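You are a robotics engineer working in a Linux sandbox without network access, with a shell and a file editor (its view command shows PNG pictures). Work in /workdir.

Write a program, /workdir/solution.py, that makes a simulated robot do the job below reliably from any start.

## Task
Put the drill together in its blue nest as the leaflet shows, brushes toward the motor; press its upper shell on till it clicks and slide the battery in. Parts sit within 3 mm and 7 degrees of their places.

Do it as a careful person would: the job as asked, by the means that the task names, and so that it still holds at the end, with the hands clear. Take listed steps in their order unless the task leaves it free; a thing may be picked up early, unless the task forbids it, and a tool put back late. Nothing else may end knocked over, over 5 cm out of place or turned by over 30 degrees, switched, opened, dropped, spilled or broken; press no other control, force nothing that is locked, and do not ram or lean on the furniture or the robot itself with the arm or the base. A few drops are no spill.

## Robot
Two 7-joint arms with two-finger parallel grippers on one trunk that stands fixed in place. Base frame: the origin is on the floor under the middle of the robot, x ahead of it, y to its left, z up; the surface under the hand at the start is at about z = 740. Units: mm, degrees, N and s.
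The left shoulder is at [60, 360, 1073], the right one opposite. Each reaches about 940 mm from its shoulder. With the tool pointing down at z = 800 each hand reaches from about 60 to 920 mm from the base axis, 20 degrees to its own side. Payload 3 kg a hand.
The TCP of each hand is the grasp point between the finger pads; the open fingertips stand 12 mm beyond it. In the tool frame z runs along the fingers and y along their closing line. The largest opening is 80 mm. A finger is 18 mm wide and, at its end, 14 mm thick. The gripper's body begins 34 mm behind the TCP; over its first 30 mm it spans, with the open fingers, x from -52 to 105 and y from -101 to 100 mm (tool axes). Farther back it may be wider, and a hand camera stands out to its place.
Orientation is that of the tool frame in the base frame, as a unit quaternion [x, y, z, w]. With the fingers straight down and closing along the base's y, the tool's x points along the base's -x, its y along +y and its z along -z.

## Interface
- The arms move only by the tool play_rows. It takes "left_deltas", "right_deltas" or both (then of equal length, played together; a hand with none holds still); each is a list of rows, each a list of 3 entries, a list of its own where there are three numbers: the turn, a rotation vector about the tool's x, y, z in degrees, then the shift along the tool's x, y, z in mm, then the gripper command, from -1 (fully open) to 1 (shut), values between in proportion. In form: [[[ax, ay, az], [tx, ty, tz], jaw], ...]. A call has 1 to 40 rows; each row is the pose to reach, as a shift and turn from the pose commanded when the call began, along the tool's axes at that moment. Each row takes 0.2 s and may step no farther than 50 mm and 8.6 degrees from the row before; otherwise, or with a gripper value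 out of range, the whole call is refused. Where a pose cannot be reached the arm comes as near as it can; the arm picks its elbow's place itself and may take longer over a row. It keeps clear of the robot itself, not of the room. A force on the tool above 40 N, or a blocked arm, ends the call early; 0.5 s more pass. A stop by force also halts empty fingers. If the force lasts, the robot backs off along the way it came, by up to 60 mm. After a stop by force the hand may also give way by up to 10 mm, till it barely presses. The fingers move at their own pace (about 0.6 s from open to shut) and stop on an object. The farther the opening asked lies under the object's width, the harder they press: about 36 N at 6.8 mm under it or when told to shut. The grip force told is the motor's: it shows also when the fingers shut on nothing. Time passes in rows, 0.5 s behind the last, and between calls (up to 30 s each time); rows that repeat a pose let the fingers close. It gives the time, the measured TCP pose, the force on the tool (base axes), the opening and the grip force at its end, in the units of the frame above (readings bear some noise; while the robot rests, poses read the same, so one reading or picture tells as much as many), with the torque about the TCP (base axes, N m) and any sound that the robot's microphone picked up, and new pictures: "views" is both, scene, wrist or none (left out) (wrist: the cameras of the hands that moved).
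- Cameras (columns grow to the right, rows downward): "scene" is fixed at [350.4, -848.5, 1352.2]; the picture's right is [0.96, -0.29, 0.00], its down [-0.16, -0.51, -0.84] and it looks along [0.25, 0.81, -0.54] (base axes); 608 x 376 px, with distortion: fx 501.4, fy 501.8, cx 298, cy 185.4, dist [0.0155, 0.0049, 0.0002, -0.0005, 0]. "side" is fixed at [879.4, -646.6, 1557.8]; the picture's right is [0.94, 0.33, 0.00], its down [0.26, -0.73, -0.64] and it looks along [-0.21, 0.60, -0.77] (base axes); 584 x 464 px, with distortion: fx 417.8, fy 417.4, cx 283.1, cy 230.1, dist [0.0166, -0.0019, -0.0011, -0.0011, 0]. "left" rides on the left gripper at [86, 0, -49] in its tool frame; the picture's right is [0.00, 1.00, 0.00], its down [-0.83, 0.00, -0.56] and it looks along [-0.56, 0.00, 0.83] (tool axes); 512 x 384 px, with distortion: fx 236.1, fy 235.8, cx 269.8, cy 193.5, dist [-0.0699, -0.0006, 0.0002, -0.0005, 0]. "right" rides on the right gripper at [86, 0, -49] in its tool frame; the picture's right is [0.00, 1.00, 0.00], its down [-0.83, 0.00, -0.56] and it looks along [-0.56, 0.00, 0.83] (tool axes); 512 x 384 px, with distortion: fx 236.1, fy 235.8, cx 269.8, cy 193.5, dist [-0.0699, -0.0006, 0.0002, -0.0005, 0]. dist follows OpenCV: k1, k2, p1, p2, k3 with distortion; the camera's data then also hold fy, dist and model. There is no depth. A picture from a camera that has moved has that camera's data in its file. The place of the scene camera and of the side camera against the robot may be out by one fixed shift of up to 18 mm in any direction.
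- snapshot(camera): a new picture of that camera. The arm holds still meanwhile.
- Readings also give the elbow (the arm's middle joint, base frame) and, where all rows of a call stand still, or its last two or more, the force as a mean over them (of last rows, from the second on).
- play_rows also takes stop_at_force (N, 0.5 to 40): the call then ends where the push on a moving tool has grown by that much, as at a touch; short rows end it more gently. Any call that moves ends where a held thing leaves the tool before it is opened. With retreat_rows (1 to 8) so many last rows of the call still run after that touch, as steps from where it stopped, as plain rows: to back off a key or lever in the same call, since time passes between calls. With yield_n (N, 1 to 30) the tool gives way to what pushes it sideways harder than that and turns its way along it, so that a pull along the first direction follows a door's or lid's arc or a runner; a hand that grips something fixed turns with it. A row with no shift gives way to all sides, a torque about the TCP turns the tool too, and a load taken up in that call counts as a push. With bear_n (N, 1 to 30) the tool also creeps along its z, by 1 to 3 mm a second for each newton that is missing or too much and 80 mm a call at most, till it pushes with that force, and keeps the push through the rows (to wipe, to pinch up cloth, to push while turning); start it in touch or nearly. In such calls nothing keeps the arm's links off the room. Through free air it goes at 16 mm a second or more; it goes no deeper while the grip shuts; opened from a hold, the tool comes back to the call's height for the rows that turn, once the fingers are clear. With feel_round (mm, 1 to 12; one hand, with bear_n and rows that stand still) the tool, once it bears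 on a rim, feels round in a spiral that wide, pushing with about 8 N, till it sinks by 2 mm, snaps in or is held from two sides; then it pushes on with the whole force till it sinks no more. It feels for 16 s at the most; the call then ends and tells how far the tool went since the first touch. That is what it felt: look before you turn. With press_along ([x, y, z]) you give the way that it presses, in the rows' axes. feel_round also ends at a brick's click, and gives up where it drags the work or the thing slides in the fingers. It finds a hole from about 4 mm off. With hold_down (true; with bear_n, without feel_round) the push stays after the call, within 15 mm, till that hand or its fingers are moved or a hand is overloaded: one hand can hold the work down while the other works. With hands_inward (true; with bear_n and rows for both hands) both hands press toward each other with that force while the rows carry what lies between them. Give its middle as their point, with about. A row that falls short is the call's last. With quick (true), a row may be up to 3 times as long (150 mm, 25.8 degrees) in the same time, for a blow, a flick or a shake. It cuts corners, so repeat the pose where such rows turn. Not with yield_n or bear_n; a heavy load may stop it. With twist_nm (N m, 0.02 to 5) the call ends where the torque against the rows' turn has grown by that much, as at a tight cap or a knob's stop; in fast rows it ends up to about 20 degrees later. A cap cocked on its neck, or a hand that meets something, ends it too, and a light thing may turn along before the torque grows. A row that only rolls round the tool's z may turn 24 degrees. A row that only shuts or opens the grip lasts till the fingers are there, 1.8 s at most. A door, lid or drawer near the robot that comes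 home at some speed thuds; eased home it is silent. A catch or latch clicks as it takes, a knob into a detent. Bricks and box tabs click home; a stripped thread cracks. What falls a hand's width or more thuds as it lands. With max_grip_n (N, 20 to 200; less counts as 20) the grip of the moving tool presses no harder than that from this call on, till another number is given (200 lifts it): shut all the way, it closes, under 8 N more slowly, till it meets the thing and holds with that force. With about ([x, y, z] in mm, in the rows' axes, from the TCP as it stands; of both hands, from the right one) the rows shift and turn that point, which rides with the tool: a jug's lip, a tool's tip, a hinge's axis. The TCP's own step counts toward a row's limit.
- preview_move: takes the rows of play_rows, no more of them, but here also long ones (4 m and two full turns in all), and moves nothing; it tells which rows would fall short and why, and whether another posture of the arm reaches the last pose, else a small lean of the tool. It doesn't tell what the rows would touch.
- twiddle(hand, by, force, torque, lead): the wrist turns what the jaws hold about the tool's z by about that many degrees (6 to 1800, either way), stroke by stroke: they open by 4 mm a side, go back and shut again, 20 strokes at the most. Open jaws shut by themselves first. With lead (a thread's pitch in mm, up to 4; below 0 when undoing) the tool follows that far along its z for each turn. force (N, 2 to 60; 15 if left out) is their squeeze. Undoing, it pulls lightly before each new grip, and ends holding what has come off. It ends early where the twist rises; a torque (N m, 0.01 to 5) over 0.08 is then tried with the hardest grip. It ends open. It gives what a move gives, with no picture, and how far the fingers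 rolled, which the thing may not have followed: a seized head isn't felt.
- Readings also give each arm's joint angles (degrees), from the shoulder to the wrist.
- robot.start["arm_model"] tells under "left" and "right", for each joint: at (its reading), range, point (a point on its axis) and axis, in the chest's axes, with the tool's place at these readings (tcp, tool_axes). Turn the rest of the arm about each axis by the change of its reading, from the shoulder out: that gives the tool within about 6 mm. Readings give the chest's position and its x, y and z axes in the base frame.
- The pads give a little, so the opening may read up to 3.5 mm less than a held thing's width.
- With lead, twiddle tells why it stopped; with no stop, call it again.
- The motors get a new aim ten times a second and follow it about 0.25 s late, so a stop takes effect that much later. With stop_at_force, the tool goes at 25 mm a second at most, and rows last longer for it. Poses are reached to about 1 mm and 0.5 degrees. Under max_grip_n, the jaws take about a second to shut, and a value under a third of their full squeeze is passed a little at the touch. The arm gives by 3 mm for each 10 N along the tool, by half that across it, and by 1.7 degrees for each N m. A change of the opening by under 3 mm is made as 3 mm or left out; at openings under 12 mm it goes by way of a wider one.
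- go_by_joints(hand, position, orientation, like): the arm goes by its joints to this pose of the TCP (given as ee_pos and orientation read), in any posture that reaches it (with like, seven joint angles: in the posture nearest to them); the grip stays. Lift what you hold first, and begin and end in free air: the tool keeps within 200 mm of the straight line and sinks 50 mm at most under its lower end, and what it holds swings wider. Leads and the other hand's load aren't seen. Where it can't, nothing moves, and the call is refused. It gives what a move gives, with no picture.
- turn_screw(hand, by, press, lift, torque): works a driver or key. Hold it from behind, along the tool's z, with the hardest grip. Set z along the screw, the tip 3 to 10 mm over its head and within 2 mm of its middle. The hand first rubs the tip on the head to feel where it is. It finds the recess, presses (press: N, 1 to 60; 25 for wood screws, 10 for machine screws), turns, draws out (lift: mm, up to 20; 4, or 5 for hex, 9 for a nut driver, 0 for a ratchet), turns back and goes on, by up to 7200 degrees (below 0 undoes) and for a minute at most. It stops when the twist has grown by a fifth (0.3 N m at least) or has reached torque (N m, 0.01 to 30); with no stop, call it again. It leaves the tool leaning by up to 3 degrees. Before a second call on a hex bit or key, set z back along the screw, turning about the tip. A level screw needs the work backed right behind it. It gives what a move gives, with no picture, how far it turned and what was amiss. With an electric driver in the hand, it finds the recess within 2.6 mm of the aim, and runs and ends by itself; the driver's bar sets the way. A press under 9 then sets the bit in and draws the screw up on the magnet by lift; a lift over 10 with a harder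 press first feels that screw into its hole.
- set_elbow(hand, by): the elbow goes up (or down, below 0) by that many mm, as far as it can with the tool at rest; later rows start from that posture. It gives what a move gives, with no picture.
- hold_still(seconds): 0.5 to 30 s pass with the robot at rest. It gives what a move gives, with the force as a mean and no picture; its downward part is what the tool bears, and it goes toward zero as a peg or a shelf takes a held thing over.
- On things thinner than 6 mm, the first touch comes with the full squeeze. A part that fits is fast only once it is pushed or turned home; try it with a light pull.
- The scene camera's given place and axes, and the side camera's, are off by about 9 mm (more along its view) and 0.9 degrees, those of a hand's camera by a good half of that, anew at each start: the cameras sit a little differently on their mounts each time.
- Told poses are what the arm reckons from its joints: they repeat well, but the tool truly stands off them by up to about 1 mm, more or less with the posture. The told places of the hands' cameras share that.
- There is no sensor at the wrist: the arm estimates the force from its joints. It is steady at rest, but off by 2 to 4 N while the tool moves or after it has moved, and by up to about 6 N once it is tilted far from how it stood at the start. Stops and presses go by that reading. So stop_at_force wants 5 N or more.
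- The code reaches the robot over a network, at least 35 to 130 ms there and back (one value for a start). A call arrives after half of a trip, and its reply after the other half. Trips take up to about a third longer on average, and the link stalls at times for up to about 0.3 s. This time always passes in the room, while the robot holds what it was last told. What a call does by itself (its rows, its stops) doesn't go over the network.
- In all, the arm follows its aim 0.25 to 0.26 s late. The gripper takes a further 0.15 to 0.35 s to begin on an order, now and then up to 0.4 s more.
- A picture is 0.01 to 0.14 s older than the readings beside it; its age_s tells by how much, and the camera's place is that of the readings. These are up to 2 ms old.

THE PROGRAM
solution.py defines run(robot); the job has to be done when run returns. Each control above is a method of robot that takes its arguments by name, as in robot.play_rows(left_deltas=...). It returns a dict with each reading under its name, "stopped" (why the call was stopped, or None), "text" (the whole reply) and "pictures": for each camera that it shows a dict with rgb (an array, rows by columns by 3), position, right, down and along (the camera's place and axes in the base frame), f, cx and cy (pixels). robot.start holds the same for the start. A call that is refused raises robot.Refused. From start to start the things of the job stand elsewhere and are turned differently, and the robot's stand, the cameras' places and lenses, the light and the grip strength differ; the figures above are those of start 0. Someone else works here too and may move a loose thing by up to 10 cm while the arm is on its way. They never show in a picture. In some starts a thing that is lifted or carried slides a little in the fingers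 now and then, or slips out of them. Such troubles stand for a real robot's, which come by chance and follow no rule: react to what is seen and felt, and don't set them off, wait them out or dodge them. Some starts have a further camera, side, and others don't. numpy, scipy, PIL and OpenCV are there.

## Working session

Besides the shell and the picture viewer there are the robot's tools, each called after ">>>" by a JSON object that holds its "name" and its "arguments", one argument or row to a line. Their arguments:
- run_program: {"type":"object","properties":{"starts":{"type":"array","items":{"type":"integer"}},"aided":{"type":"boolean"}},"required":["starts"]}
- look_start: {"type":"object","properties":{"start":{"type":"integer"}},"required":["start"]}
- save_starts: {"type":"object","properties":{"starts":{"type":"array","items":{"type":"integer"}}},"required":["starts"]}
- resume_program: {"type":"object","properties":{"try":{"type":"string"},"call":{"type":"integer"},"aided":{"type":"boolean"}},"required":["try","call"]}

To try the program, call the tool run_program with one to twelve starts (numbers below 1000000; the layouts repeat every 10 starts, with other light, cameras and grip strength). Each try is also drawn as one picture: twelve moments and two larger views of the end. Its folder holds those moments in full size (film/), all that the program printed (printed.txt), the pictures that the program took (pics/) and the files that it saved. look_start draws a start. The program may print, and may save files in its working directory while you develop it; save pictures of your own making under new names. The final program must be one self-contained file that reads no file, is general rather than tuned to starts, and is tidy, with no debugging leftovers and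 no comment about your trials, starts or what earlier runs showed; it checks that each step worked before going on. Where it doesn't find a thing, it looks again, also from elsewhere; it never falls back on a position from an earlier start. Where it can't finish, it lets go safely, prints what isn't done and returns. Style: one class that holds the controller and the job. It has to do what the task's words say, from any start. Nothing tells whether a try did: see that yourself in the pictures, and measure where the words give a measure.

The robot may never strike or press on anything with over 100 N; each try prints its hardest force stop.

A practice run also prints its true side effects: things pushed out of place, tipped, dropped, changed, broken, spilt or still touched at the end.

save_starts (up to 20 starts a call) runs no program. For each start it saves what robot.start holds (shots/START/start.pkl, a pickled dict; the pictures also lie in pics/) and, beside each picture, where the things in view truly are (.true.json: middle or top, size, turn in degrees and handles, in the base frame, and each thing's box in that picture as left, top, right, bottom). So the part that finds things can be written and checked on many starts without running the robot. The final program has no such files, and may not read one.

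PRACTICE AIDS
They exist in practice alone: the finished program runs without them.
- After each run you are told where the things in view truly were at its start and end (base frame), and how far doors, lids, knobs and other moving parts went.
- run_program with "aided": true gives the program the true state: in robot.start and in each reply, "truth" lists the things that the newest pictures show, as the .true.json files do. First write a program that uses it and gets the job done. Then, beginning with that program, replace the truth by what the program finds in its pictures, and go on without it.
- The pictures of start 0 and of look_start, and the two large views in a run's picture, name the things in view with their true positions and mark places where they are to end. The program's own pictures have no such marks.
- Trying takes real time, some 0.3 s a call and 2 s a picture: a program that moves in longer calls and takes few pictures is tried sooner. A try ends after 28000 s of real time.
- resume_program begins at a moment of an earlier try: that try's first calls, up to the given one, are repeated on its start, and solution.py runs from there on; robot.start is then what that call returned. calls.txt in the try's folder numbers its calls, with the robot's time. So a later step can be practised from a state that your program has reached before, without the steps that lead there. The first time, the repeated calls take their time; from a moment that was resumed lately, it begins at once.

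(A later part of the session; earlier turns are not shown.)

View /workdir/pics/m.png

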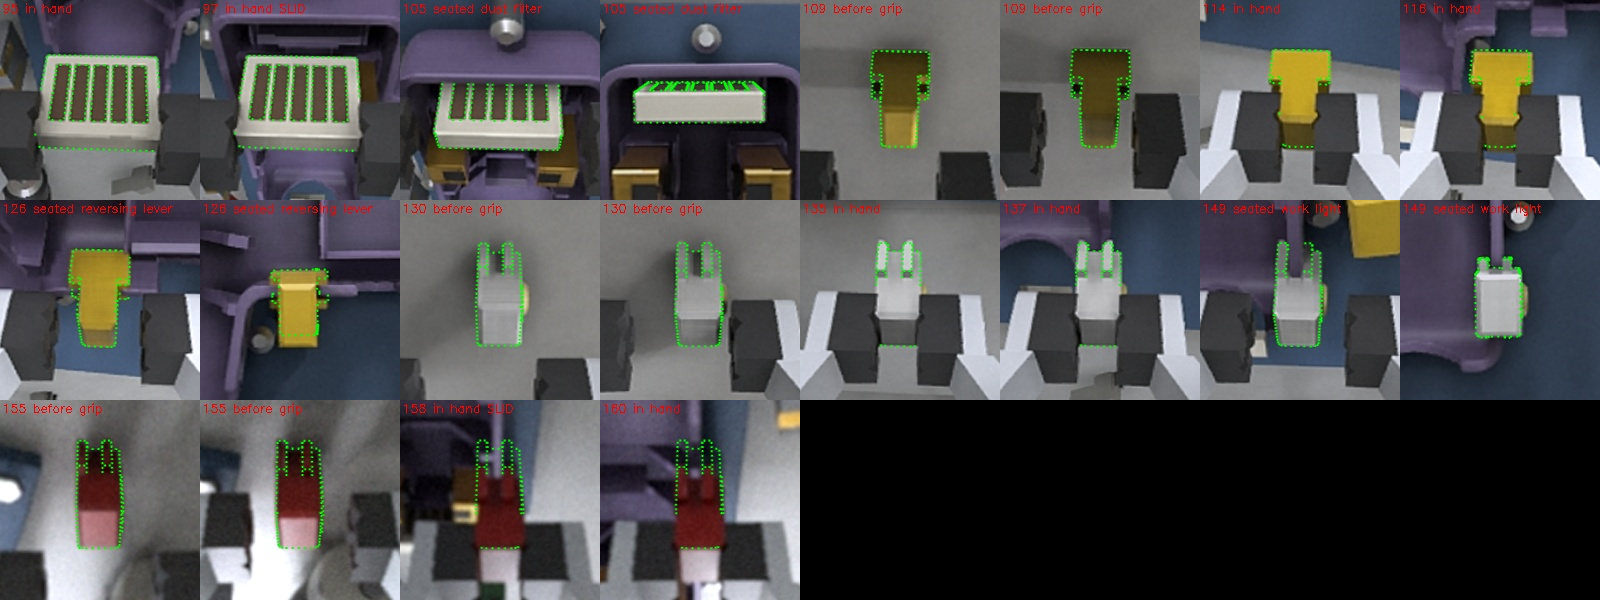

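```bash
cd /workdir; wc -l src/*.py dev/wrap.py; cat src/a_geom.py src/b_models.py
```

```text
  231 src/a_geom.py
  204 src/b_models.py
  178 src/c_vision.py
  212 src/d_search.py
  725 src/e_job.py
   96 dev/wrap.py
 1646 total
"""Assemble the cordless drill in its nest.

Every part is a small model of convex solids. The hand cameras find the parts by
fitting these models to their pictures; the same models serve to plan free grips.
Lengths are in mm, angles in degrees, poses are 4 x 4 matrices.
"""
from itertools import islice, product
from types import SimpleNamespace as Record

import cv2
import numpy as np
from scipy.spatial import ConvexHull
from scipy.spatial.transform import Rotation

TABLE = 740.0


# ---------------------------------------------------------------- poses

def pose(position=(0, 0, 0), yaw=0.0, tilt=0.0, roll=0.0):
    frame = np.eye(4)
    frame[:3, :3] = Rotation.from_euler("ZYX", [yaw, tilt, roll], degrees=True).as_matrix()
    frame[:3, 3] = position
    return frame


def nudge(step):
    """The pose of a shift and a rotation vector, given as six numbers."""
    frame = np.eye(4)
    frame[:3, :3] = Rotation.from_rotvec(np.array(step[3:], float), degrees=True).as_matrix()
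    frame[:3, 3] = step[:3]
    return frame


def raised(frame, height):
    return pose((0, 0, height)) @ frame


def pivot(point, **angles):
    """A turn about a point."""
    return pose(point, **angles) @ pose(np.negative(point))


def six(frame):
    return np.r_[frame[:3, 3], Rotation.from_matrix(frame[:3, :3]).as_rotvec(degrees=True)]


def inverse(frame):
    return np.linalg.inv(frame)


def apply(frame, points):
    return np.asarray(points) @ frame[:3, :3].T + frame[:3, 3]


def heading(frame):
    return np.degrees(np.arctan2(frame[1, 0], frame[0, 0]))


def wrap(angle):
    return (angle + 180) % 360 - 180


def length(vectors):
    return np.linalg.norm(vectors, axis=-1)


def unit(vectors):
    return vectors / (length(vectors)[..., None] + 1e-9)


def dot(a, b):
    return (a * b).sum(-1)


# ---------------------------------------------------------------- solids

def span(limits):
    return (-limits, limits) if np.isscalar(limits) else limits


def block(material, x, y, z, bevel=0.0, foot=0.0, corner=0.0):
    """A box with bevelled top and foot edges; with a corner radius they are rounded instead."""
    (x0, x1), (y0, y1), (z0, z1) = sorted(span(x)), sorted(span(y)), z
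    arc = np.linspace(0, np.pi / 2, 5 if corner else 2)
    levels = [(z + way * size * (1 - np.sin(a)), size * (1 - np.cos(a)))
              for z, way, size in ((z0, 1, foot), (z1, -1, bevel)) for a in (arc if size else arc[:1])]
    points = []
    for (height, inset), (cx, sx), (cy, sy) in product(levels, ((x0, -1), (x1, 1)), ((y0, -1), (y1, 1))):
        radius = max(corner - inset, 0)
        for a in arc if corner else arc[:1]:
            points.append([cx - sx * (inset + radius - radius * np.cos(a)),
                           cy - sy * (inset + radius - radius * np.sin(a)), height])
    return material, np.array(points, float)


def drum(material, frame, *profile):
    """A body turned about the x axis of the frame, from (x, radius) pairs."""
    turns = np.arange(24) * np.pi / 12
    points = [[x, r * np.cos(a), r * np.sin(a)] for x, r in profile for a in turns]
    return material, apply(frame, points)


def placed(frame, solids):
    return [(material, apply(frame, points)) for material, points in solids]


def face_samples(triangles, step):
    """Evenly strewn points on triangles, and the triangle of each."""
    areas = length(np.cross(triangles[:, 1] - triangles[:, 0], triangles[:, 2] - triangles[:, 0])) / 2
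    count = max(4, int(areas.sum() / step ** 2))
    order = np.arange(count) + 0.5
    owner = np.searchsorted(np.cumsum(areas), order / count * areas.sum())
    a, b = np.sqrt(order * 0.7548777 % 1), order * 0.5698403 % 1
    shares = np.stack([1 - a, a * (1 - b), a * b], 1)
    return (triangles[owner] * shares[..., None]).sum(1), owner, areas.sum() / count


def shape(solids, step=1.5):
    """Planes, edge samples and face samples of a union of convex solids."""
    planes, spheres, edges, faces = [], [], [], []
    for material, points in solids:
        hull = ConvexHull(points)
        centre = (points.min(0) + points.max(0)) / 2
        spheres.append([*centre, length(points - centre).max()])
        planes.append(np.unique(hull.equations.round(5) + 0.0, axis=0))
        normals = hull.equations[:, :3]
        for i, k in product(range(len(normals)), range(3)):
            j = hull.neighbors[i, k]
            a, b = points[np.delete(hull.simplices[i], k)]
            size = length(b - a)
            if j > i and normals[i] @ normals[j] < 0.9999 and size > 0.4 * step:
                count = max(1, round(size / step))
                edges += [np.r_[a + (b - a) * (n + 0.5) / count, (b - a) / size, normals[i], normals[j], size / count]
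                          for n in range(count)]
        spots, owner, area = face_samples(points[hull.simplices], 1.4 * step)
        faces.append(np.c_[spots, normals[owner], np.full((len(spots), 2), [area, MATERIAL[material]])])
    corners = np.concatenate([points for _, points in solids])
    counts = np.array([len(p) for p in planes])
    body = Record(planes=np.concatenate(planes), count=counts, first=np.cumsum(counts) - counts,
                  spheres=np.array(spheres), solids=[points for _, points in solids],
                  material=np.array([MATERIAL[material] for material, _ in solids]),
                  corners=corners[ConvexHull(corners).vertices], low=corners.min(0), high=corners.max(0),
                  templates={})
    body.middle = (body.low + body.high) / 2
    body.radius = length(corners - body.middle).max()
    edges, faces = np.array(edges), np.concatenate(faces)
    body.edges = edges[clearance(body, edges[:, :3]) > -0.02]
    body.faces = faces[clearance(body, faces[:, :3] + 0.02 * faces[:, 3:6]) > 0]
    body.points = np.r_[body.edges[:, :3], body.faces[:, :3]]
    return body


def clearance(body, points):
    """How far points (in its frame) lie outside a shape, at least; negative inside."""
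    heights = points @ body.planes[:, :3].T + body.planes[:, 3]
    return np.maximum.reduceat(heights, body.first, axis=1).min(1)


def toppled(body, down):
    """The direction, in its frame, that points down once a shape has fallen toward down and lies still."""
    planes = ConvexHull(body.corners).equations
    depths = -(planes[:, :3] @ np.average(body.faces[:, :3], 0, body.faces[:, 6]) + planes[:, 3])
    for _ in range(5):
        down = planes[(planes[:, :3] @ down / depths).argmax(), :3]
    return down


def levelling(down):
    """The least turn that makes a direction point straight down."""
    return Rotation.align_vectors([[0, 0, -1]], [down])[0].as_matrix()


def centred(body, place, turn):
    frame = np.eye(4)
    frame[:3, :3], frame[:3, 3] = turn, place - turn @ body.middle
    return frame


def standing(body, spot, turn):
    """The pose of a shape that rests on a surface with its middle over a spot."""
    frame = centred(body, spot, turn)
    return raised(frame, spot[2] - apply(frame, body.corners)[:, 2].min())


def thing(body, frame):
    return Record(shape=body, pose=frame)


def middle(item):
    return apply(item.pose, item.shape.middle)


def distance(item, others, most):
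    """How far a thing stays from others, at least; no more than most is told."""
    back = inverse(item.pose)
    for other in others:
        if clearance(item.shape, apply(back, middle(other)[None])).item() < other.shape.radius + most:
            most = min(most, clearance(item.shape, apply(back @ other.pose, other.shape.points)).min())
    return most


def cast(scene, eye, targets):
    """First hits of the rays from eye to targets: share of the way, material and normal."""
    rays = targets - eye
    ways = unit(rays)
    share = np.full(len(rays), np.inf)
    material, normal = np.full(len(rays), -1), np.zeros_like(rays)
    for item in scene:
        body, turn = item.shape, item.pose[:3, :3]
        origin = (eye - item.pose[:3, 3]) @ turn
        spheres = body.spheres[:, :3] - origin
        least = np.sqrt(np.maximum(dot(spheres, spheres) - body.spheres[:, 3] ** 2, 0))
        ray, solid = np.nonzero(ways @ (turn @ spheres.T) >= np.where(least > 0, least, -np.inf))
        if not len(ray):
            continue
        counts = body.count[solid]
        first = np.cumsum(counts) - counts
        plane = np.arange(counts.sum()) + np.repeat(body.first[solid] - first, counts)
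        slope = np.einsum("ij,ij->i", np.repeat((rays @ turn)[ray], counts, 0), body.planes[plane, :3])
        meet = -(body.planes[:, :3] @ origin + body.planes[:, 3])[plane] / np.where(slope == 0, 1e-9, slope)
        entries = np.where(slope < 0, meet, -1)
        enter = np.maximum.reduceat(entries, first)
        face = np.maximum.reduceat(plane * (entries == np.repeat(enter, counts)), first)
        hits = np.flatnonzero((enter > 0) & (enter < share[ray])
                              & (enter < np.minimum.reduceat(np.where(slope < 0, 1e9, meet), first)))
        hits = hits[np.argsort(-enter[hits])]
        share[ray[hits]], material[ray[hits]] = enter[hits], body.material[solid[hits]]
        normal[ray[hits]] = body.planes[face[hits], :3] @ turn.T
    return share, material, normal


# ---------------------------------------------------------------- models

# Colour of each material against the table's, and how much darker its upright faces are.
PALETTE = {
    "table": (0.94, 0.94, 0.94, 0.2), "paper": (1.12, 1.12, 1.1, 0.1), "plate": (0.4, 0.5, 0.65, 0.2),
    "rim": (0.62, 0.55, 0.76, 0.6), "floor": (0.3, 0.26, 0.36, 0.2), "purple": (0.74, 0.66, 0.88, 0.35),
    "black": (0.3, 0.3, 0.3, 0.3), "steel": (0.78, 0.78, 0.78, 0.33), "grey": (0.8, 0.8, 0.83, 0.4),
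    "white": (1.2, 1.2, 1.2, 0.4), "cream": (1.1, 1.08, 1.02, 0.4), "brown": (0.4, 0.34, 0.27, 0.2),
    "lens": (1.05, 1.0, 0.75, 0.2), "yellow": (1.1, 0.95, 0.34, 0.4), "brass": (0.8, 0.64, 0.31, 0.25),
    "gold": (0.83, 0.68, 0.37, 0.25), "orange": (1.1, 0.76, 0.33, 0.35), "copper": (0.67, 0.34, 0.14, 0.25),
    "red": (0.95, 0.31, 0.28, 0.4), "green": (0.34, 0.58, 0.39, 0.4), "blue": (0.38, 0.47, 0.78, 0.35),
}
MATERIAL = {name: index for index, name in enumerate(PALETTE)}
COLOURS = np.array(list(PALETTE.values()))

# The shell's frame lies on the table under the middle of the barrel, x toward the filter.
HANDLE = pose((4, 0, 0), 10)
RIM = 30.0
SIDES = (-1, 1)


def wall(x, y, top=RIM):
    return [block("rim", x, y, (9, top))]


def pocket(x, y, a, b, top):
    return [solid for s in SIDES for solid in
            wall((x + s * a, x + s * (a - 1.1)), (y - b, y + b), top)
            + wall((x - a + 1.1, x + a - 1.1), (y + s * b, y + s * (b - 1.1)), top)]


def bend(x, y, first, last):
    return [("rim", np.array([(x + r * np.cos(a), y + r * np.sin(a), z) for r, n in ((7, 5), (4, 2))
                              for a in np.radians(np.linspace(first, last, n)) for z in (12, RIM)]))]


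def notched(*stations):
    """Stretches of wall between stations with their heights: full and notched by turns."""
    return [(pair, 19.2 if i % 2 else RIM) for i, pair in enumerate(zip(stations, stations[1:]))]


def lower_shell():
    barrel = [block("floor", 68, 25, (6, 9))] + wall((67.9, 70.9), 21) + wall((36, 63.9), (-28, -25))
    barrel += pocket(61.8, 0, 5.5, 17.5, 26.6)
    for x, top in notched(-63.9, -50, -32, 63.9):
        barrel += wall(x, (25, 28), top)
    for x, top in notched(-63.9, -59, -43, -19):
        barrel += wall(x, (-28, -25), top)
    handle = [block("floor", 22, (-149, -20), (6, 9.05))]
    for y, top in notched(-30, -32.4, -42.4, -52.4, -64.4, -144.2):
        handle += wall((-25, -22), y, top)
    for y, top in notched(-38, -127.8, -143):
        handle += wall((22, 25), y, top)
    for y, a, b in ((-58.4, 15.5, 15.5), (-81.9, 9, 9), (-97.15, 15.5, 6.76), (-109.85, 15.5, 7)):
        handle += pocket(0, y, a, b, 23.4)
    for s in SIDES:
        barrel += wall((-70.9, -67.9), (16.5 * s, 21 * s)) + pocket(40.9, 15.5 * s, 8.5, 8, 25.4)
        barrel += bend(63.9, 21 * s, 0, 90 * s) + bend(-63.9, 21 * s, 180, 180 - 90 * s)
        for x, y in ((-20.6, 22.85), (-2.6, 20.3), (23.4, 20.3)):
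            barrel += wall((x - 1.6, x + 1.6), (y * s, 25 * s), RIM - 0.05)
        handle += bend(18 * s, -144.2, 90 * s - 90, 3 * s - 90)
    body = shape(barrel + placed(HANDLE, handle), 3)
    body.edges = body.edges[(body.edges[:, [8, 11]].max(1) > 0.9) & (body.edges[:, 2] > 15)]
    return body


def upper_shell():
    vents = [block("black", (x - 1.1, x + 1.1), 11.8, (20, 24.1)) for x in (36, 42, 48, 54)]
    handle = [block("purple", 24.9, (-151, 0), (0, 23.98), 11.3, corner=7),
              block("black", 10.9, (-137.9, -49.4), (20, 24.1), corner=10.8)]
    return [block("purple", 70.8, 27.9, (0, 24), 11.3, corner=7),
            block("black", (-52, -2.1), 9.9, (20, 24.1))] + vents + placed(HANDLE, handle)


def wall_part(material, half, outer):
    """A part whose flanges straddle the shell's wall; its y points out of the shell."""
    return [block(material, half, (-4.35, outer), (0.4, 21), 1.3)] + [
        block(material, half + 2.9, (1.95 * s, 4.3 * s), (0.4, 9.6)) for s in SIDES]


def motor():
    axis = pose((0, 0, 18.1))
    return [drum("steel", axis, (-21.3, 16.8), (-20.3, 17.8), (19.9, 17.8), (20.9, 16.8)),
            drum("black", axis, (-9.1, 17.9), (8.7, 17.9)), drum("steel", axis, (-23.7, 3.7), (-19, 3.7)),
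            drum("copper", axis, (19, 14.9), (21, 14.9)), drum("copper", axis, (20, 6.6), (35.3, 6.6)),
            drum("steel", axis, (36.5, 8.3), (43.8, 8.3))]


def gear_unit():
    axis = pose((0, 0, 20.7))
    return [drum("steel", axis, (13.9, 17.1), (18, 20.6), (59.9, 20.6), (60.9, 19.6)),
            drum("steel", axis, (-5, 16.1), (18, 16.1)), drum("black", axis, (55, 5.5), (61, 5.5)),
            drum("black", axis, (-20.1, 19.1), (-19.1, 20.1), (1, 20.1), (2, 19.1)),
            drum("black", axis, (-25, 15), (-15, 15)),
            drum("black", axis, (-52.8, 15.7), (-49.8, 18.7), (-21.8, 18.7)),
            drum("steel", axis, (-56, 9), (-52.3, 14)), drum("steel", axis, (-62.6, 3), (-55, 4))]


def kind(name, solids, seats, grips, symmetry=360, sides=5, entry=0.0, back=None, lean=0):
    """A sort of part. A grip is (x, y, z of the TCP, closing direction, width, weight against it).

    Sides counts the unlike sides on which it may lie after a fall. The hand brings it from back,
    if given, else from above, to entry over its seat, and leans it inward by lean before letting go.
    """
    body = shape(solids)
    if body.radius > 40:
        body = shape(solids, 3)
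    ways = [(1, 0, 0), (0, 1, 0), (-1, 0, 0), (0, -1, 0), (0, 0, 1)][:sides]
    back = back or (0, 0, max(RIM + 5 - seats[0][2, 3] - entry, 14))
    return Record(name=name, shape=body, seats=seats, grips=grips, symmetry=symmetry, lean=lean,
                  downs=[np.array([0, 0, -1.0])] + [toppled(body, np.array(way, float)) for way in ways],
                  entry=pose((0, 0, entry)), back=np.array(back, float))


def kinds():
    """The parts in the leaflet's order; seats are poses in the shell's frame."""
    upright = pose(tilt=-90)
    return [
        kind("brush holder",
             [block("brass", 6, 5.5, (0, 24), 0.6, 1), block("black", 2.8, (0, 7.7), (8.3, 15.9)),
              block("black", 2.9, (-0.9, 5.1), (20, 24.1))],
             [pose((40.9, 15.5 * s, 18), 90 + 90 * s) for s in SIDES],
             [(0, 0, 25.5, 0, 12, 0), (0, 0, 28.5, 90, 11, 3)]),
        kind("dust filter",
             [block("cream", 3.5, 15, (0, 26), 0.8, 1)]
             + [block("brown", 3.55, (y - 1.85, y + 1.85), (4.2, 21.8)) for y in range(-10, 11, 5)],
             [pose((61.8, 0, 17))], [(0, 0, 26, 90, 30, 0), (0, 0, 29.5, 0, 7, 2)], 180, 2),
        kind("reversing lever", wall_part("yellow", 4.45, 11.3),
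             [HANDLE @ pose((-23.5, -37.4, 19.2), 90)],
             [(0, 3.5, 23.8, 0, 9, 0), (0, 3.5, 23.8, 90, 15.6, 1)], lean=5),
        kind("work light",
             wall_part("white", 7.5, 6.4) + [drum("lens", pose((0, 0, 12), 90), (5, 4.5), (6.9, 4.5))],
             [pose((-51, -26.5, 19.2), 180)], [(0, 1, 23.8, 90, 11, 0), (0, 1, 23.8, 0, 15, 1)]),
        kind("speed slide",
             wall_part("red", 8.5, 6.4) + [block("red", (x - 0.5, x + 0.5), (5, 7), (6, 18)) for x in (-4, 0, 4)],
             [pose((-41, 26.5, 19.2))], [(0, 1, 23.8, 90, 11, 0), (0, 1, 23.8, 0, 17, 1)]),
        kind("belt clip", wall_part("steel", 7, 7.4) + [block("steel", (-29.8, 6.8), (5.6, 7.5), (7.2, 19.6))],
             [HANDLE @ pose((23.5, -135.4, 19.2), -90)],
             [(0, 1.5, 23.8, 90, 12, 0), (0, -4.5, 23.8, 0, 14, 3)], lean=5),
        kind("motor", motor(), [pose((11, 0, 11.9))], [(0, 0, 27, 90, 36, 0), (10, 0, 21, 0, 67.5, 3)],
             sides=1, entry=3.7),
        kind("gear unit", gear_unit(), [pose((-75.3, 0, 9.3))], [(-10, 0, 23.2, 90, 40, 0), (-35, 0, 23.2, 90, 37.4, 3)],
             sides=0),
        kind("terminal block",
             [block("grey", 13, 4.5, (0, 30), 1, 1)]
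             + [block("gold", (4.55 * s, 9.45 * s), 4.6, (12.2, 30.05)) for s in SIDES],
             [HANDLE @ pose((0, -109.85, 14.4))], [(0, 0, 29, 90, 9, 0), (0, 0, 29, 0, 26, 1)], 180, 2),
        kind("control board",
             [block("green", 13, 4.2, (0, 32), 0.7, 1)]
             + [block(material, (2.65 * s, 9.35 * s), 4.35, z) for s in SIDES
                for material, z in (("black", (13, 24.6)), ("steel", (24.6, 29.3)))],
             [HANDLE @ pose((0, -97.15, 14))], [(0, 3.5, 29, 0, 26, 0), (0, 0, 29, 90, 8.6, 1)], 180, 2),
        kind("capacitor",
             [drum("blue", upright, (0, 6.45), (29.4, 6.45), (30, 5.85)),
              drum("steel", upright, (28, 5.15), (30.1, 5.15))],
             [HANDLE @ pose((0, -81.9, 14.4))], [(0, 1.5, 29, 0, 13, 0)], 15, 1),
        kind("trigger switch",
             [block("black", 12.95, 12.95, (0, 32), 0.6, 1.2), block("orange", (-28, -12), 5.55, (10.7, 21.5)),
              block("orange", (-36.9, -27), 12.9, (8.1, 24.9))],
             [HANDLE @ pose((0, -58.4, 14))], [(0, 0, 37.6, 0, 26, 1), (0, 0, 30, 90, 26, 0)]),
        kind("upper shell", upper_shell(), [pose((0, 0, RIM))],
             [(*apply(HANDLE, (0, -85, 14.5)), 10, 50, 0), (-36, 0, 14.5, 90, 56, 3)], sides=0),
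        kind("battery",
             [block("orange", 24.8, (-35.1, 0), (0, 48), 5, 5, 5.1), block("black", 16.9, (-2, 31.5), (9.2, 39.1)),
              block("black", 16.8, (-27.5, -7.9), (45, 48.1))]
             + [block("gold", (3.85 * s, 10.1 * s), (18.4, 27.7), (35, 39.2)) for s in SIDES],
             [HANDLE @ pose((0, -151.5, 6))], [(0, -17.5, 32, 0, 50, 0)], entry=0.6, back=(0, -35, 0)),
    ]


def nest_plate():
    """The blue plate with its label and chuck rest, in the shell's frame."""
    return shape([block("plate", (-143.6, 86.4), (-189.5, 43.5), (0, 6)),
                  block("paper", (-126.9, -42.9), (-148, -123.8), (5, 6.5)),
                  block("paper", (-125.7, -111.7), 12, (5, 11))], 5)


def nest_sketch():
    """Plate and shell as they look from afar."""
    return shape([block("plate", (-143.6, 86.4), (-189.5, 43.5), (0, 6)), block("rim", 70.8, 27.9, (6, RIM))]
                 + placed(HANDLE, [block("rim", 24.9, (-151, 0), (6, RIM - 0.05))]), 5)


def leaflet():
    """A tent card; its x runs from the foot of the printed face to the back."""
    return shape([("paper", np.array([(x, 212 * s, z) for s in SIDES
                                      for x, z in ((0, 0), (0, 7), (185, 268), (195, 0))], float))], 6)


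CARD_FACE = pose((0, 0, 7), tilt=-56)


def hand_parts():
    """In the tool's frame: the gripper's body with its camera, and the finger on the side of +y."""
    body = [("white", np.array([(a * x, b * 101, z) for x, z in ((21, -34), (33, -64), (33, -115))
                                for a in SIDES for b in SIDES], float)),
            block("black", (-54, 0), 20, (-88, -43)), block("black", (0, 80), 12, (-88, -56)),
            block("black", (72, 109), 20, (-88, -44)), block("white", 46, 92, (-165, -110)),
            block("white", 70, 70, (-290, -165))]
    knuckle = np.array([(9 * s, y, z) for s in SIDES for y, z in
                        ((0, 0), (14, 0), (0, -36), (27, -22), (27, -36))], float)
    return shape(body, 8), shape([block("black", 9, (0, 14), (-6, 11.5)), ("white", knuckle)], 3)
```

```bash
cd /workdir; cat src/c_vision.py src/d_search.py
```

```text
# ---------------------------------------------------------------- pictures

def table_colour(rgb, guess):
    """The colour of the table in a picture, or the guess if little of it shows."""
    spots = rgb[:2 * len(rgb) // 3:4, ::4].reshape(-1, 3) + 1.0
    tint, usual = np.log(spots[:, ::2] / spots[:, 1:2]), np.log(guess[::2] / guess[1])
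    for radius in (0.15, 0.08, 0.05):
        plain = (length(tint - usual) < radius) & (spots[:, 1] > 70)
        if plain.mean() < 0.25:
            return guess
        usual = np.median(tint[plain], axis=0)
    return np.percentile(spots[plain, 1], 70) * np.exp([usual[0], 0, usual[1]])


def camera_pose(picture):
    axes = Rotation.from_matrix(np.array([picture["right"], picture["down"], picture["along"]]).T)
    return nudge(np.r_[picture["position"], axes.as_rotvec(degrees=True)])


def straighten(picture, white):
    """A picture without lens distortion, coloured against white, with its valid pixels."""
    rows, columns = picture["rgb"].shape[:2]
    lens = np.array([[picture["f"], 0, picture["cx"]], [0, picture.get("fy", picture["f"]), picture["cy"]], [0, 0, 1]])
    wide = lens + [[0, 0, 40], [0, 0, 24], [0, 0, 0]]
    source, _ = cv2.initUndistortRectifyMap(lens, np.array(picture.get("dist", np.zeros(5)), float), None, wide,
                                            (columns + 80, rows + 24), cv2.CV_32FC2)
    image = cv2.remap((picture["rgb"] / white).astype(np.float32), source, None, cv2.INTER_CUBIC, None,
                      cv2.BORDER_REPLICATE)
    valid = np.pad(((source > 3) & (source < (columns - 4, rows - 4))).all(2)[1:-1, 1:-1], 1)
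    return Record(image=np.maximum(image, 0), valid=valid, focal=wide[[0, 1], [0, 1]], centre=wide[:2, 2])


def project(view, points):
    local = (points - view.pose[:3, 3]) @ view.pose[:3, :3]
    return local[..., :2] / np.maximum(local[..., 2:], 1e-3) * view.focal + view.centre


def rays(view, pixels):
    return np.c_[(pixels - view.centre) / view.focal, np.ones(len(pixels))] @ view.pose[:3, :3].T


def sample(image, pixels):
    """Interpolated picture values at a two-dimensional array of pixels."""
    return cv2.remap(image, pixels.astype(np.float32), None, cv2.INTER_LINEAR, borderMode=cv2.BORDER_REPLICATE)


def flat_index(view, pixels):
    """Index of the nearest pixel; what lies outside falls on the invalid border."""
    rows, columns = view.valid.shape
    return (np.clip(pixels[..., 1] + 0.5, 0, rows - 1).astype(np.int32) * columns
            + np.clip(pixels[..., 0] + 0.5, 0, columns - 1).astype(np.int32))


def in_frame(view, pixels):
    return view.valid.ravel()[flat_index(view, pixels)]


def shaded(material, normal):
    return COLOURS[material, :3] * (1 - COLOURS[material, 3:4] * (1 - normal[:, 2:]))


def outline(item, eye, scene, crease=0.5):
    """The edge samples of a thing that show from eye, with the colour step expected across each."""
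    edges = item.shape.edges
    towards = apply(inverse(item.pose), eye) - edges[:, :3]
    one, two = dot(towards, edges[:, 6:9]) > 0, dot(towards, edges[:, 9:12]) > 0
    edges = edges[(one != two) | (one & (dot(edges[:, 6:9], edges[:, 9:12]) < crease))]
    points, along = apply(item.pose, edges[:, :3]), edges[:, 3:6] @ item.pose[:3, :3].T
    depth = length(points - eye)
    shows = cast(scene, eye, points)[0] > 1 - 0.3 / depth
    points, along, depth, size = points[shows], along[shows], depth[shows], edges[shows, 12]
    across = unit(np.cross(points - eye, along))
    (share_a, material_a, normal_a), (share_b, material_b, normal_b) = (
        cast(scene, eye, points + side * across) for side in (0.35, -0.35))
    alike = material_a == material_b
    flush = alike & (dot(normal_a, normal_b) > crease) & (
        abs(np.minimum(share_a, 9) - np.minimum(share_b, 9)) * depth < 2.5)
    step = shaded(material_a, normal_a) - shaded(material_b, normal_b)
    step[(material_a < 0) | (material_b < 0) | (length(step) < 0.45)] = 0
    size = size * length(np.cross(unit(points - eye), along))
    return Record(points=points[~flush], across=across[~flush], step=unit(step[~flush]), size=size[~flush])


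def profiles(item, view, scene, reach):
    """Edge strength along the normal of each shown edge sample, in half pixels out to reach."""
    edge = outline(item, view.pose[:3, 3], scene)
    pixels = project(view, edge.points)
    keep = in_frame(view, pixels)
    if not keep.any():
        return None
    points, pixels, step = edge.points[keep], pixels[keep], edge.step[keep]
    slopes = np.stack([project(view, points + 0.1 * axis) - pixels for axis in np.eye(3)], -1) * 10
    along = np.cross(edge.across[keep], unit(points - view.pose[:3, 3]))
    tangent = unit(dot(slopes, along[:, None]))
    normal = tangent[:, ::-1] * [1, -1]
    normal *= np.sign(dot(normal, dot(slopes, edge.across[keep][:, None])))[:, None]
    offsets = np.arange(-reach - 1, reach + 1.1, 0.5)
    line = pixels[:, None] + offsets[:, None] * normal[:, None]
    colours = sum(sample(view.image, line + k * tangent[:, None]) for k in (-1, 0, 1)) / 3
    change = (colours[:, 2:] - colours[:, :-2]) / (colours[:, 2:] + colours[:, :-2] + 0.5).mean(2, keepdims=True)
    strength = np.where(step.any(1)[:, None], np.maximum(dot(change, step[:, None]), 0), length(change))
    gradient = (slopes * normal[..., None]).sum(1)
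    return Record(points=points, gradient=gradient, strength=strength, offsets=offsets[1:-1],
                  size=edge.size[keep] * length(gradient))


def peaks(profile):
    """Offset in pixels of the best edge on each profile, and how much it is to be trusted."""
    strength, offsets = profile.strength, profile.offsets
    before, here, after = strength[:, :-2], strength[:, 1:-1], strength[:, 2:]
    merit = here * ((here >= before) & (here > after)) * np.exp(-0.5 * (offsets[1:-1] / offsets[-2]) ** 2)
    rows, best = np.arange(len(merit)), merit.argmax(1)
    a, b, c = before[rows, best], here[rows, best], after[rows, best]
    offset = offsets[1:-1][best] + 0.25 * np.clip((c - a) / np.maximum(2 * b - a - c, 1e-9), -1, 1)
    trust = np.clip((merit.max(1) - 0.02) / 0.08, 0, 1)
    return offset, trust * np.minimum(profile.size, 3) / 3


def levers(profile, frame):
    """Pixel shift of each edge sample for each of the six small motions of a frame."""
    gradient = profile.gradient @ frame[:3, :3]
    return np.c_[gradient, np.radians(np.cross(apply(inverse(frame), profile.points), gradient))]


def solve(rows, offsets, trust, stiffness, strain, scale):
    """Robust least squares step under a prior, and its covariance."""
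    step = np.zeros(rows.shape[1])
    for widen in (3, 2, 1, 1, 1):
        weight = trust / (1 + ((offsets - rows @ step) / (scale * widen)) ** 2) / 0.5 ** 2
        normal = (rows.T * weight) @ rows + np.diag(stiffness)
        step = np.linalg.solve(normal, rows.T @ (weight * offsets) - stiffness * strain)
    return step, np.linalg.inv(normal)


def refine(item, views, scene, freedom, reaches=(4, 2.5, 1.5, 1.5)):
    """Fit a thing's pose to the edges in views; freedom is the prior's spread along its own axes.

    Returns the share of its outline that lies on picture edges, and the pose's spread.
    """
    start, stiffness = item.pose, 1 / np.maximum(freedom, 1e-3) ** 2
    support, spread = 0.0, np.array(freedom, float)
    for reach in reaches:
        found = [profiles(item, view, [item] + scene + view.near, reach) for view in views]
        found = [profile for profile in found if profile]
        if not found:
            break
        rows = np.concatenate([levers(profile, item.pose) for profile in found])
        offsets, trust = np.concatenate([peaks(profile) for profile in found], axis=1)
        step, covariance = solve(rows, offsets, trust, stiffness, six(inverse(start) @ item.pose), reach / 4)
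        item.pose = item.pose @ nudge(step)
        whole = sum(np.minimum(profile.size, 3).sum() / 3 for profile in found)
        support = trust @ (abs(offsets - rows @ step) < 0.8) / whole
        spread = np.sqrt(np.diag(covariance))
    return support, spread


def calibrate(views, camera, nest, scene):
    """Fit a camera's pose on its tool together with the poses of shell and plate; returns the first."""
    shell, plate = nest
    start, stiffness = camera, 1 / np.array([5, 5, 5, 1, 1, 1, 5, 5, 0.01, 0.01, 0.01, 0.5,
                                             0.3, 0.3, 0.01, 0.01, 0.01, 0.1]) ** 2
    for reach in (10, 7, 5, 3, 2, 1.5):
        rows, edges = [], []
        for view, item in product(views, nest):
            view.pose = view.tool @ camera
            profile = profiles(item, view, nest + scene + view.near, reach)
            if profile:
                own = levers(profile, item.pose)
                rows.append(np.c_[-levers(profile, view.pose), own, own * (item is plate)])
                edges.append(peaks(profile))
        strain = np.r_[six(inverse(start) @ camera), np.zeros(6), six(inverse(shell.pose) @ plate.pose)]
        step, _ = solve(np.concatenate(rows), *np.concatenate(edges, 1), stiffness, strain, reach / 4)
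        camera = camera @ nudge(step[:6])
        shell.pose, plate.pose = shell.pose @ nudge(step[6:12]), plate.pose @ nudge(step[6:12] + step[12:])
    for view in views:
        view.pose = view.tool @ camera
    return camera

# ---------------------------------------------------------------- searching

EDGE, RING = -1, -2


def tints(colours):
    """Red and blue against green, and brightness, all as logarithms."""
    logs = np.log(colours + 0.08)
    return np.stack([logs[..., 0] - logs[..., 1], logs[..., 2] - logs[..., 1], logs.mean(-1)], -1)


def likeness(features, material):
    """How usual tints are for a material: its hue is steady, its depth and brightness less so."""
    usual = tints(COLOURS[material, :3] * (1 - COLOURS[material, 3] / 2))
    depth, hue = length(usual[:2]), np.arctan2(usual[1], usual[0])
    spread = np.array([0.035 + 0.28 * depth, 0.03 + 0.03 * depth, 0.38 if material else 0.2])
    scaled = (features - usual.astype(np.float32)) @ (pose(yaw=np.degrees(hue))[:3, :3] / spread).astype(np.float32)
    return np.exp(-0.5 * dot(scaled, scaled)) / spread.prod()


def cover(view, items):
    """The pixels that the things hide."""
    mask = np.zeros(view.valid.shape, np.uint8)
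    for item in items:
        for points in item.shape.solids:
            pixels = np.clip(project(view, apply(item.pose, points)), -5000, 5000)
            cv2.fillConvexPoly(mask, cv2.convexHull(pixels.astype(np.int32)), 1)
    return cv2.dilate(mask, np.ones((5, 5), np.uint8)) > 0


def evidence(view, hidden):
    """Maps of a picture for searching, leaving out what the hidden things cover.

    An edge is a complex number whose angle is twice that of its normal.
    """
    smooth = cv2.GaussianBlur(view.image, None, 0.6)
    features = tints(smooth)
    level = cv2.medianBlur(np.clip(features[::4, ::4, 2] * 100 + 150, 100, 180).astype(np.uint8), 15)
    features[..., 2] -= cv2.resize((level.astype(np.float32) - 150) / 100, view.valid.shape[::-1])
    dx, dy = (cv2.Sobel(np.log(smooth + 0.25), cv2.CV_32F, a, 1 - a, scale=1 / 8) for a in (1, 0))
    doubled = ((dx + 1j * dy) ** 2).sum(2)
    size = np.sqrt(abs(doubled))
    strength = np.clip((size - 0.012) / (1.4 * cv2.blur(size, (7, 7)) + 0.015), 0, 1)
    table = likeness(features, MATERIAL["table"])
    return Record(view=view, features=features, table=table, odds={}, blurred={},
                  ground=0.85 * table + 0.05 * likeness(features, MATERIAL["plate"]) + 0.2,
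                  edges=doubled / (size ** 2 + 1e-9) * strength,
                  busy=cv2.blur(np.maximum(strength, table < 1), (9, 9)),
                  free=view.valid & ~cover(view, hidden + view.near))


def odds(maps, material):
    """For each pixel, the log odds of a material against the background."""
    if material not in maps.odds:
        chance = 0.9 * likeness(maps.features, material) + 0.03 * maps.table + 0.2
        maps.odds[material] = (np.log(chance / maps.ground) / 5).astype(np.float16).ravel()
    return maps.odds[material]


def blurred(maps, blur):
    if blur not in maps.blurred:
        edges = maps.edges * maps.free
        real, imaginary = (cv2.GaussianBlur(part.copy(), None, blur) for part in (edges.real, edges.imag))
        maps.blurred[blur] = ((real + 1j * imaginary) * np.hypot(1, blur)).astype(np.complex64).ravel()
    return maps.blurred[blur]


def spaced(rows, count, weight):
    """So many of the rows, spread by their weights (column 6), which then sum to weight."""
    chosen = rows[np.searchsorted(np.cumsum(rows[:, 6]), (np.arange(count) + 0.5) / count * rows[:, 6].sum())]
    chosen[:, 6] = weight / count
    return chosen


def template(body, towards):
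    """Samples of a shape seen from a direction in its frame: edges, faces and a ring about it.

    Rows hold point, edge direction, weight and material (or EDGE or RING).
    """
    key = tuple(np.round(5 * unit(towards)))
    if key not in body.templates:
        way = unit(np.array(key))
        item, eye = thing(body, np.eye(4)), body.middle + way * (150 + 2 * body.radius)
        edge = outline(item, eye, [item], 0.8)
        lines = np.c_[edge.points, np.cross(edge.across, way), edge.size, np.full(len(edge.size), EDGE)]
        faces = body.faces[body.faces[:, 3:6] @ way > 0.1]
        faces = faces[::1 + len(faces) // 300]
        faces = faces[cast([item], eye, faces[:, :3])[0] > 0.9999]
        faces[:, 6] *= faces[:, 3:6] @ way
        side = unit(np.cross(way, [0.3, 0.2, 0.1]))
        outward = np.array([side * np.cos(a) + np.cross(way, side) * np.sin(a) for a in np.arange(16) * np.pi / 8])
        ring = body.corners[(outward @ body.corners.T).argmax(1)] + 9 * outward
        body.templates[key] = np.concatenate([spaced(lines, 80, 0.7), spaced(faces, 48, 0.3),
                                              np.c_[ring, outward, np.full((16, 2), [0.5 / 16, RING])]])
    return body.templates[key]


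def scores(maps, body, centres, turns, blur=0.5):
    """How well a shape fits a picture, for each place of its middle and each turn."""
    view = maps.view
    eye, axes = view.pose[:3, 3], view.pose[:3, :3]
    stride = 2 if blur > 1 else 1
    rows = np.array([template(body, (eye - centres.mean(0)) @ turn)[::stride] for turn in turns])
    to_camera = turns.transpose(0, 2, 1) @ axes
    local = (((centres - eye) @ axes).astype(np.float32)[:, None, None]
             + ((rows[..., :3] - body.middle) @ to_camera).astype(np.float32))
    index = flat_index(view, local[..., :2] / np.maximum(local[..., 2:], 1) * view.focal + view.centre)
    mean, along = local.mean(0), rows[..., 3:6] @ to_camera
    tangent = unit(along[..., :2] * mean[..., 2:] - mean[..., :2] * along[..., 2:])
    values = np.empty(index.shape, np.float32)
    for material in np.unique(rows[..., 7]).astype(int):
        mine = rows[..., 7] == material
        if material == EDGE:
            values[:, mine] = -(blurred(maps, blur)[index[:, mine]] * (tangent[mine] @ [1, -1j]) ** 2).real
        elif material == RING:
            values[:, mine] = -maps.busy.ravel()[index[:, mine]]
        else:
            values[:, mine] = odds(maps, material)[index[:, mine]]
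    return stride * dot(values * maps.free.ravel()[index], rows[..., 6])


def best_maps(atlas, point, count=3):
    """The pictures that show a point best."""
    around = point + 10 * np.r_[np.eye(3), -np.eye(3), np.zeros((3, 3))]
    shown = [maps.free.ravel()[flat_index(maps.view, project(maps.view, around))].mean() for maps in atlas]
    order = np.argsort([length(maps.view.pose[:3, 3] - point) + 300 * (1 - share) for maps, share in zip(atlas, shown)])
    return [atlas[i] for i in order if shown[i] > 0.4][:count]


def grid(centre, reach, pitch):
    """Points on a level grid about a centre."""
    x, y = (np.arange(-(r // pitch), r // pitch + 1) * pitch for r in np.broadcast_to(reach, 2))
    return centre + np.stack(np.broadcast_arrays(x[:, None], y, 0.0), -1).reshape(-1, 3)


def yawed(turn, angles):
    return np.array([pose(yaw=angle)[:3, :3] @ turn for angle in angles])


def candidates(body, atlas, centres, turns, pitch, count):
    """The best few (place, turn) pairs of a coarse search."""
    seen = busy = 0
    for maps in atlas:
        index = flat_index(maps.view, project(maps.view, centres))
        seen = seen + maps.free.ravel()[index]
        busy = busy + maps.free.ravel()[index] * (maps.busy.ravel()[index] > 0.1)
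    centres = centres[(busy > 0) & (busy >= 0.6 * seen)]
    tiles, found = np.unique(centres // (10 * pitch), axis=0, return_inverse=True)[1].ravel(), []
    for tile in set(tiles):
        places = centres[tiles == tile]
        chosen = best_maps(atlas, places.mean(0))
        total = sum(scores(maps, body, places, turns,
                           1.5 if length(places[0] - maps.view.pose[:3, 3]) > 45 * pitch else 3) for maps in chosen)
        if chosen:
            total /= max(len(chosen), min(len(atlas), 2))
            found += [(total[i, j], places[i], turns[j]) for i, j in zip(*np.nonzero(total > 0.7 * total.max()))]
    best = []
    for _, place, turn in sorted(found, key=lambda entry: -entry[0]):
        rivals = [other for spot, other in best if length(place - spot) < max(3 * pitch, body.radius)]
        if len(rivals) < 3 and all(np.trace(turn.T @ other) < 2.4 for other in rivals):
            best.append((place, turn))
        if len(best) == count:
            break
    return best


def polish(body, atlas, place, turn, scene, pitch=4.0, sweep=15.0):
    """Search finely near a guess and fit the edges; the thing with its score, or None."""
    chosen = best_maps(atlas, place)
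    if not chosen:
        return None
    for reach, angle, blur in ((1.5 * pitch, sweep, 1.0), (0.5 * pitch, sweep / 3, 0.5)):
        places, turns = grid(place, reach, reach / 3.01), yawed(turn, np.linspace(-angle, angle, 7))
        total = sum(scores(maps, body, places, turns, blur) for maps in chosen)
        i, j = np.unravel_index(total.argmax(), total.shape)
        place, turn = places[i], turns[j]
    item, up = thing(body, centred(body, place, turn)), abs(turn[2])
    refine(item, [maps.view for maps in chosen], scene, np.r_[2 - 1.7 * up, 5 * up], (2.5, 1.5))
    item.score = sum(scores(maps, body, middle(item)[None], item.pose[None, :3, :3]).item()
                     for maps in chosen) / max(len(chosen), min(len(atlas), 2))
    return item


def identify(body, atlas, centres, turns, scene, pitch, count=8):
    """The best match of a shape among places of its middle and turns, or None."""
    items = [polish(body, atlas, place, turn, scene, pitch)
             for place, turn in candidates(body, atlas, centres, turns, pitch, count)]
    return max(filter(None, items), key=lambda item: item.score, default=None)


def card_scores(atlas, feet, yaw):
    """How well a card's white margin stands out against what lies beyond, for places of its foot."""
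    pairs = [[(2.5, y, 0), (-4, y, 0)] for y in range(-200, 201, 20)]
    pairs += [[(x, 207 * s, 0), (x, 214 * s, 0)] for x in range(5, 80, 8) for s in SIDES]
    points, total = feet[:, None, None] + apply(pose(yaw=yaw) @ CARD_FACE, pairs), 0
    for maps in atlas:
        index = flat_index(maps.view, project(maps.view, points))
        margin, beyond = np.moveaxis(maps.features[..., 2].ravel()[index], 2, 0)
        total += (np.clip(5 * (margin - beyond), -1, 1) * (margin > -0.15) * maps.free.ravel()[index].all(2)).mean(1)
    return total


def find_card(atlas, foot, reach):
    """The pose of a tent card with the middle of its foot within reach of a guess, or None."""
    yaw = 0
    for area, sweep in (((100, 0), 12), ((6, reach), 0), ((6, 6), 3)):
        feet, yaws = grid(foot, area, 2), yaw + np.arange(-sweep, sweep + 1)
        total = np.array([card_scores(atlas, feet, angle) for angle in yaws])
        i, j = np.unravel_index(total.argmax(), total.shape)
        yaw, foot = yaws[i], feet[j]
    return pose(foot, yaw) if total.max() > 0.5 else None
```

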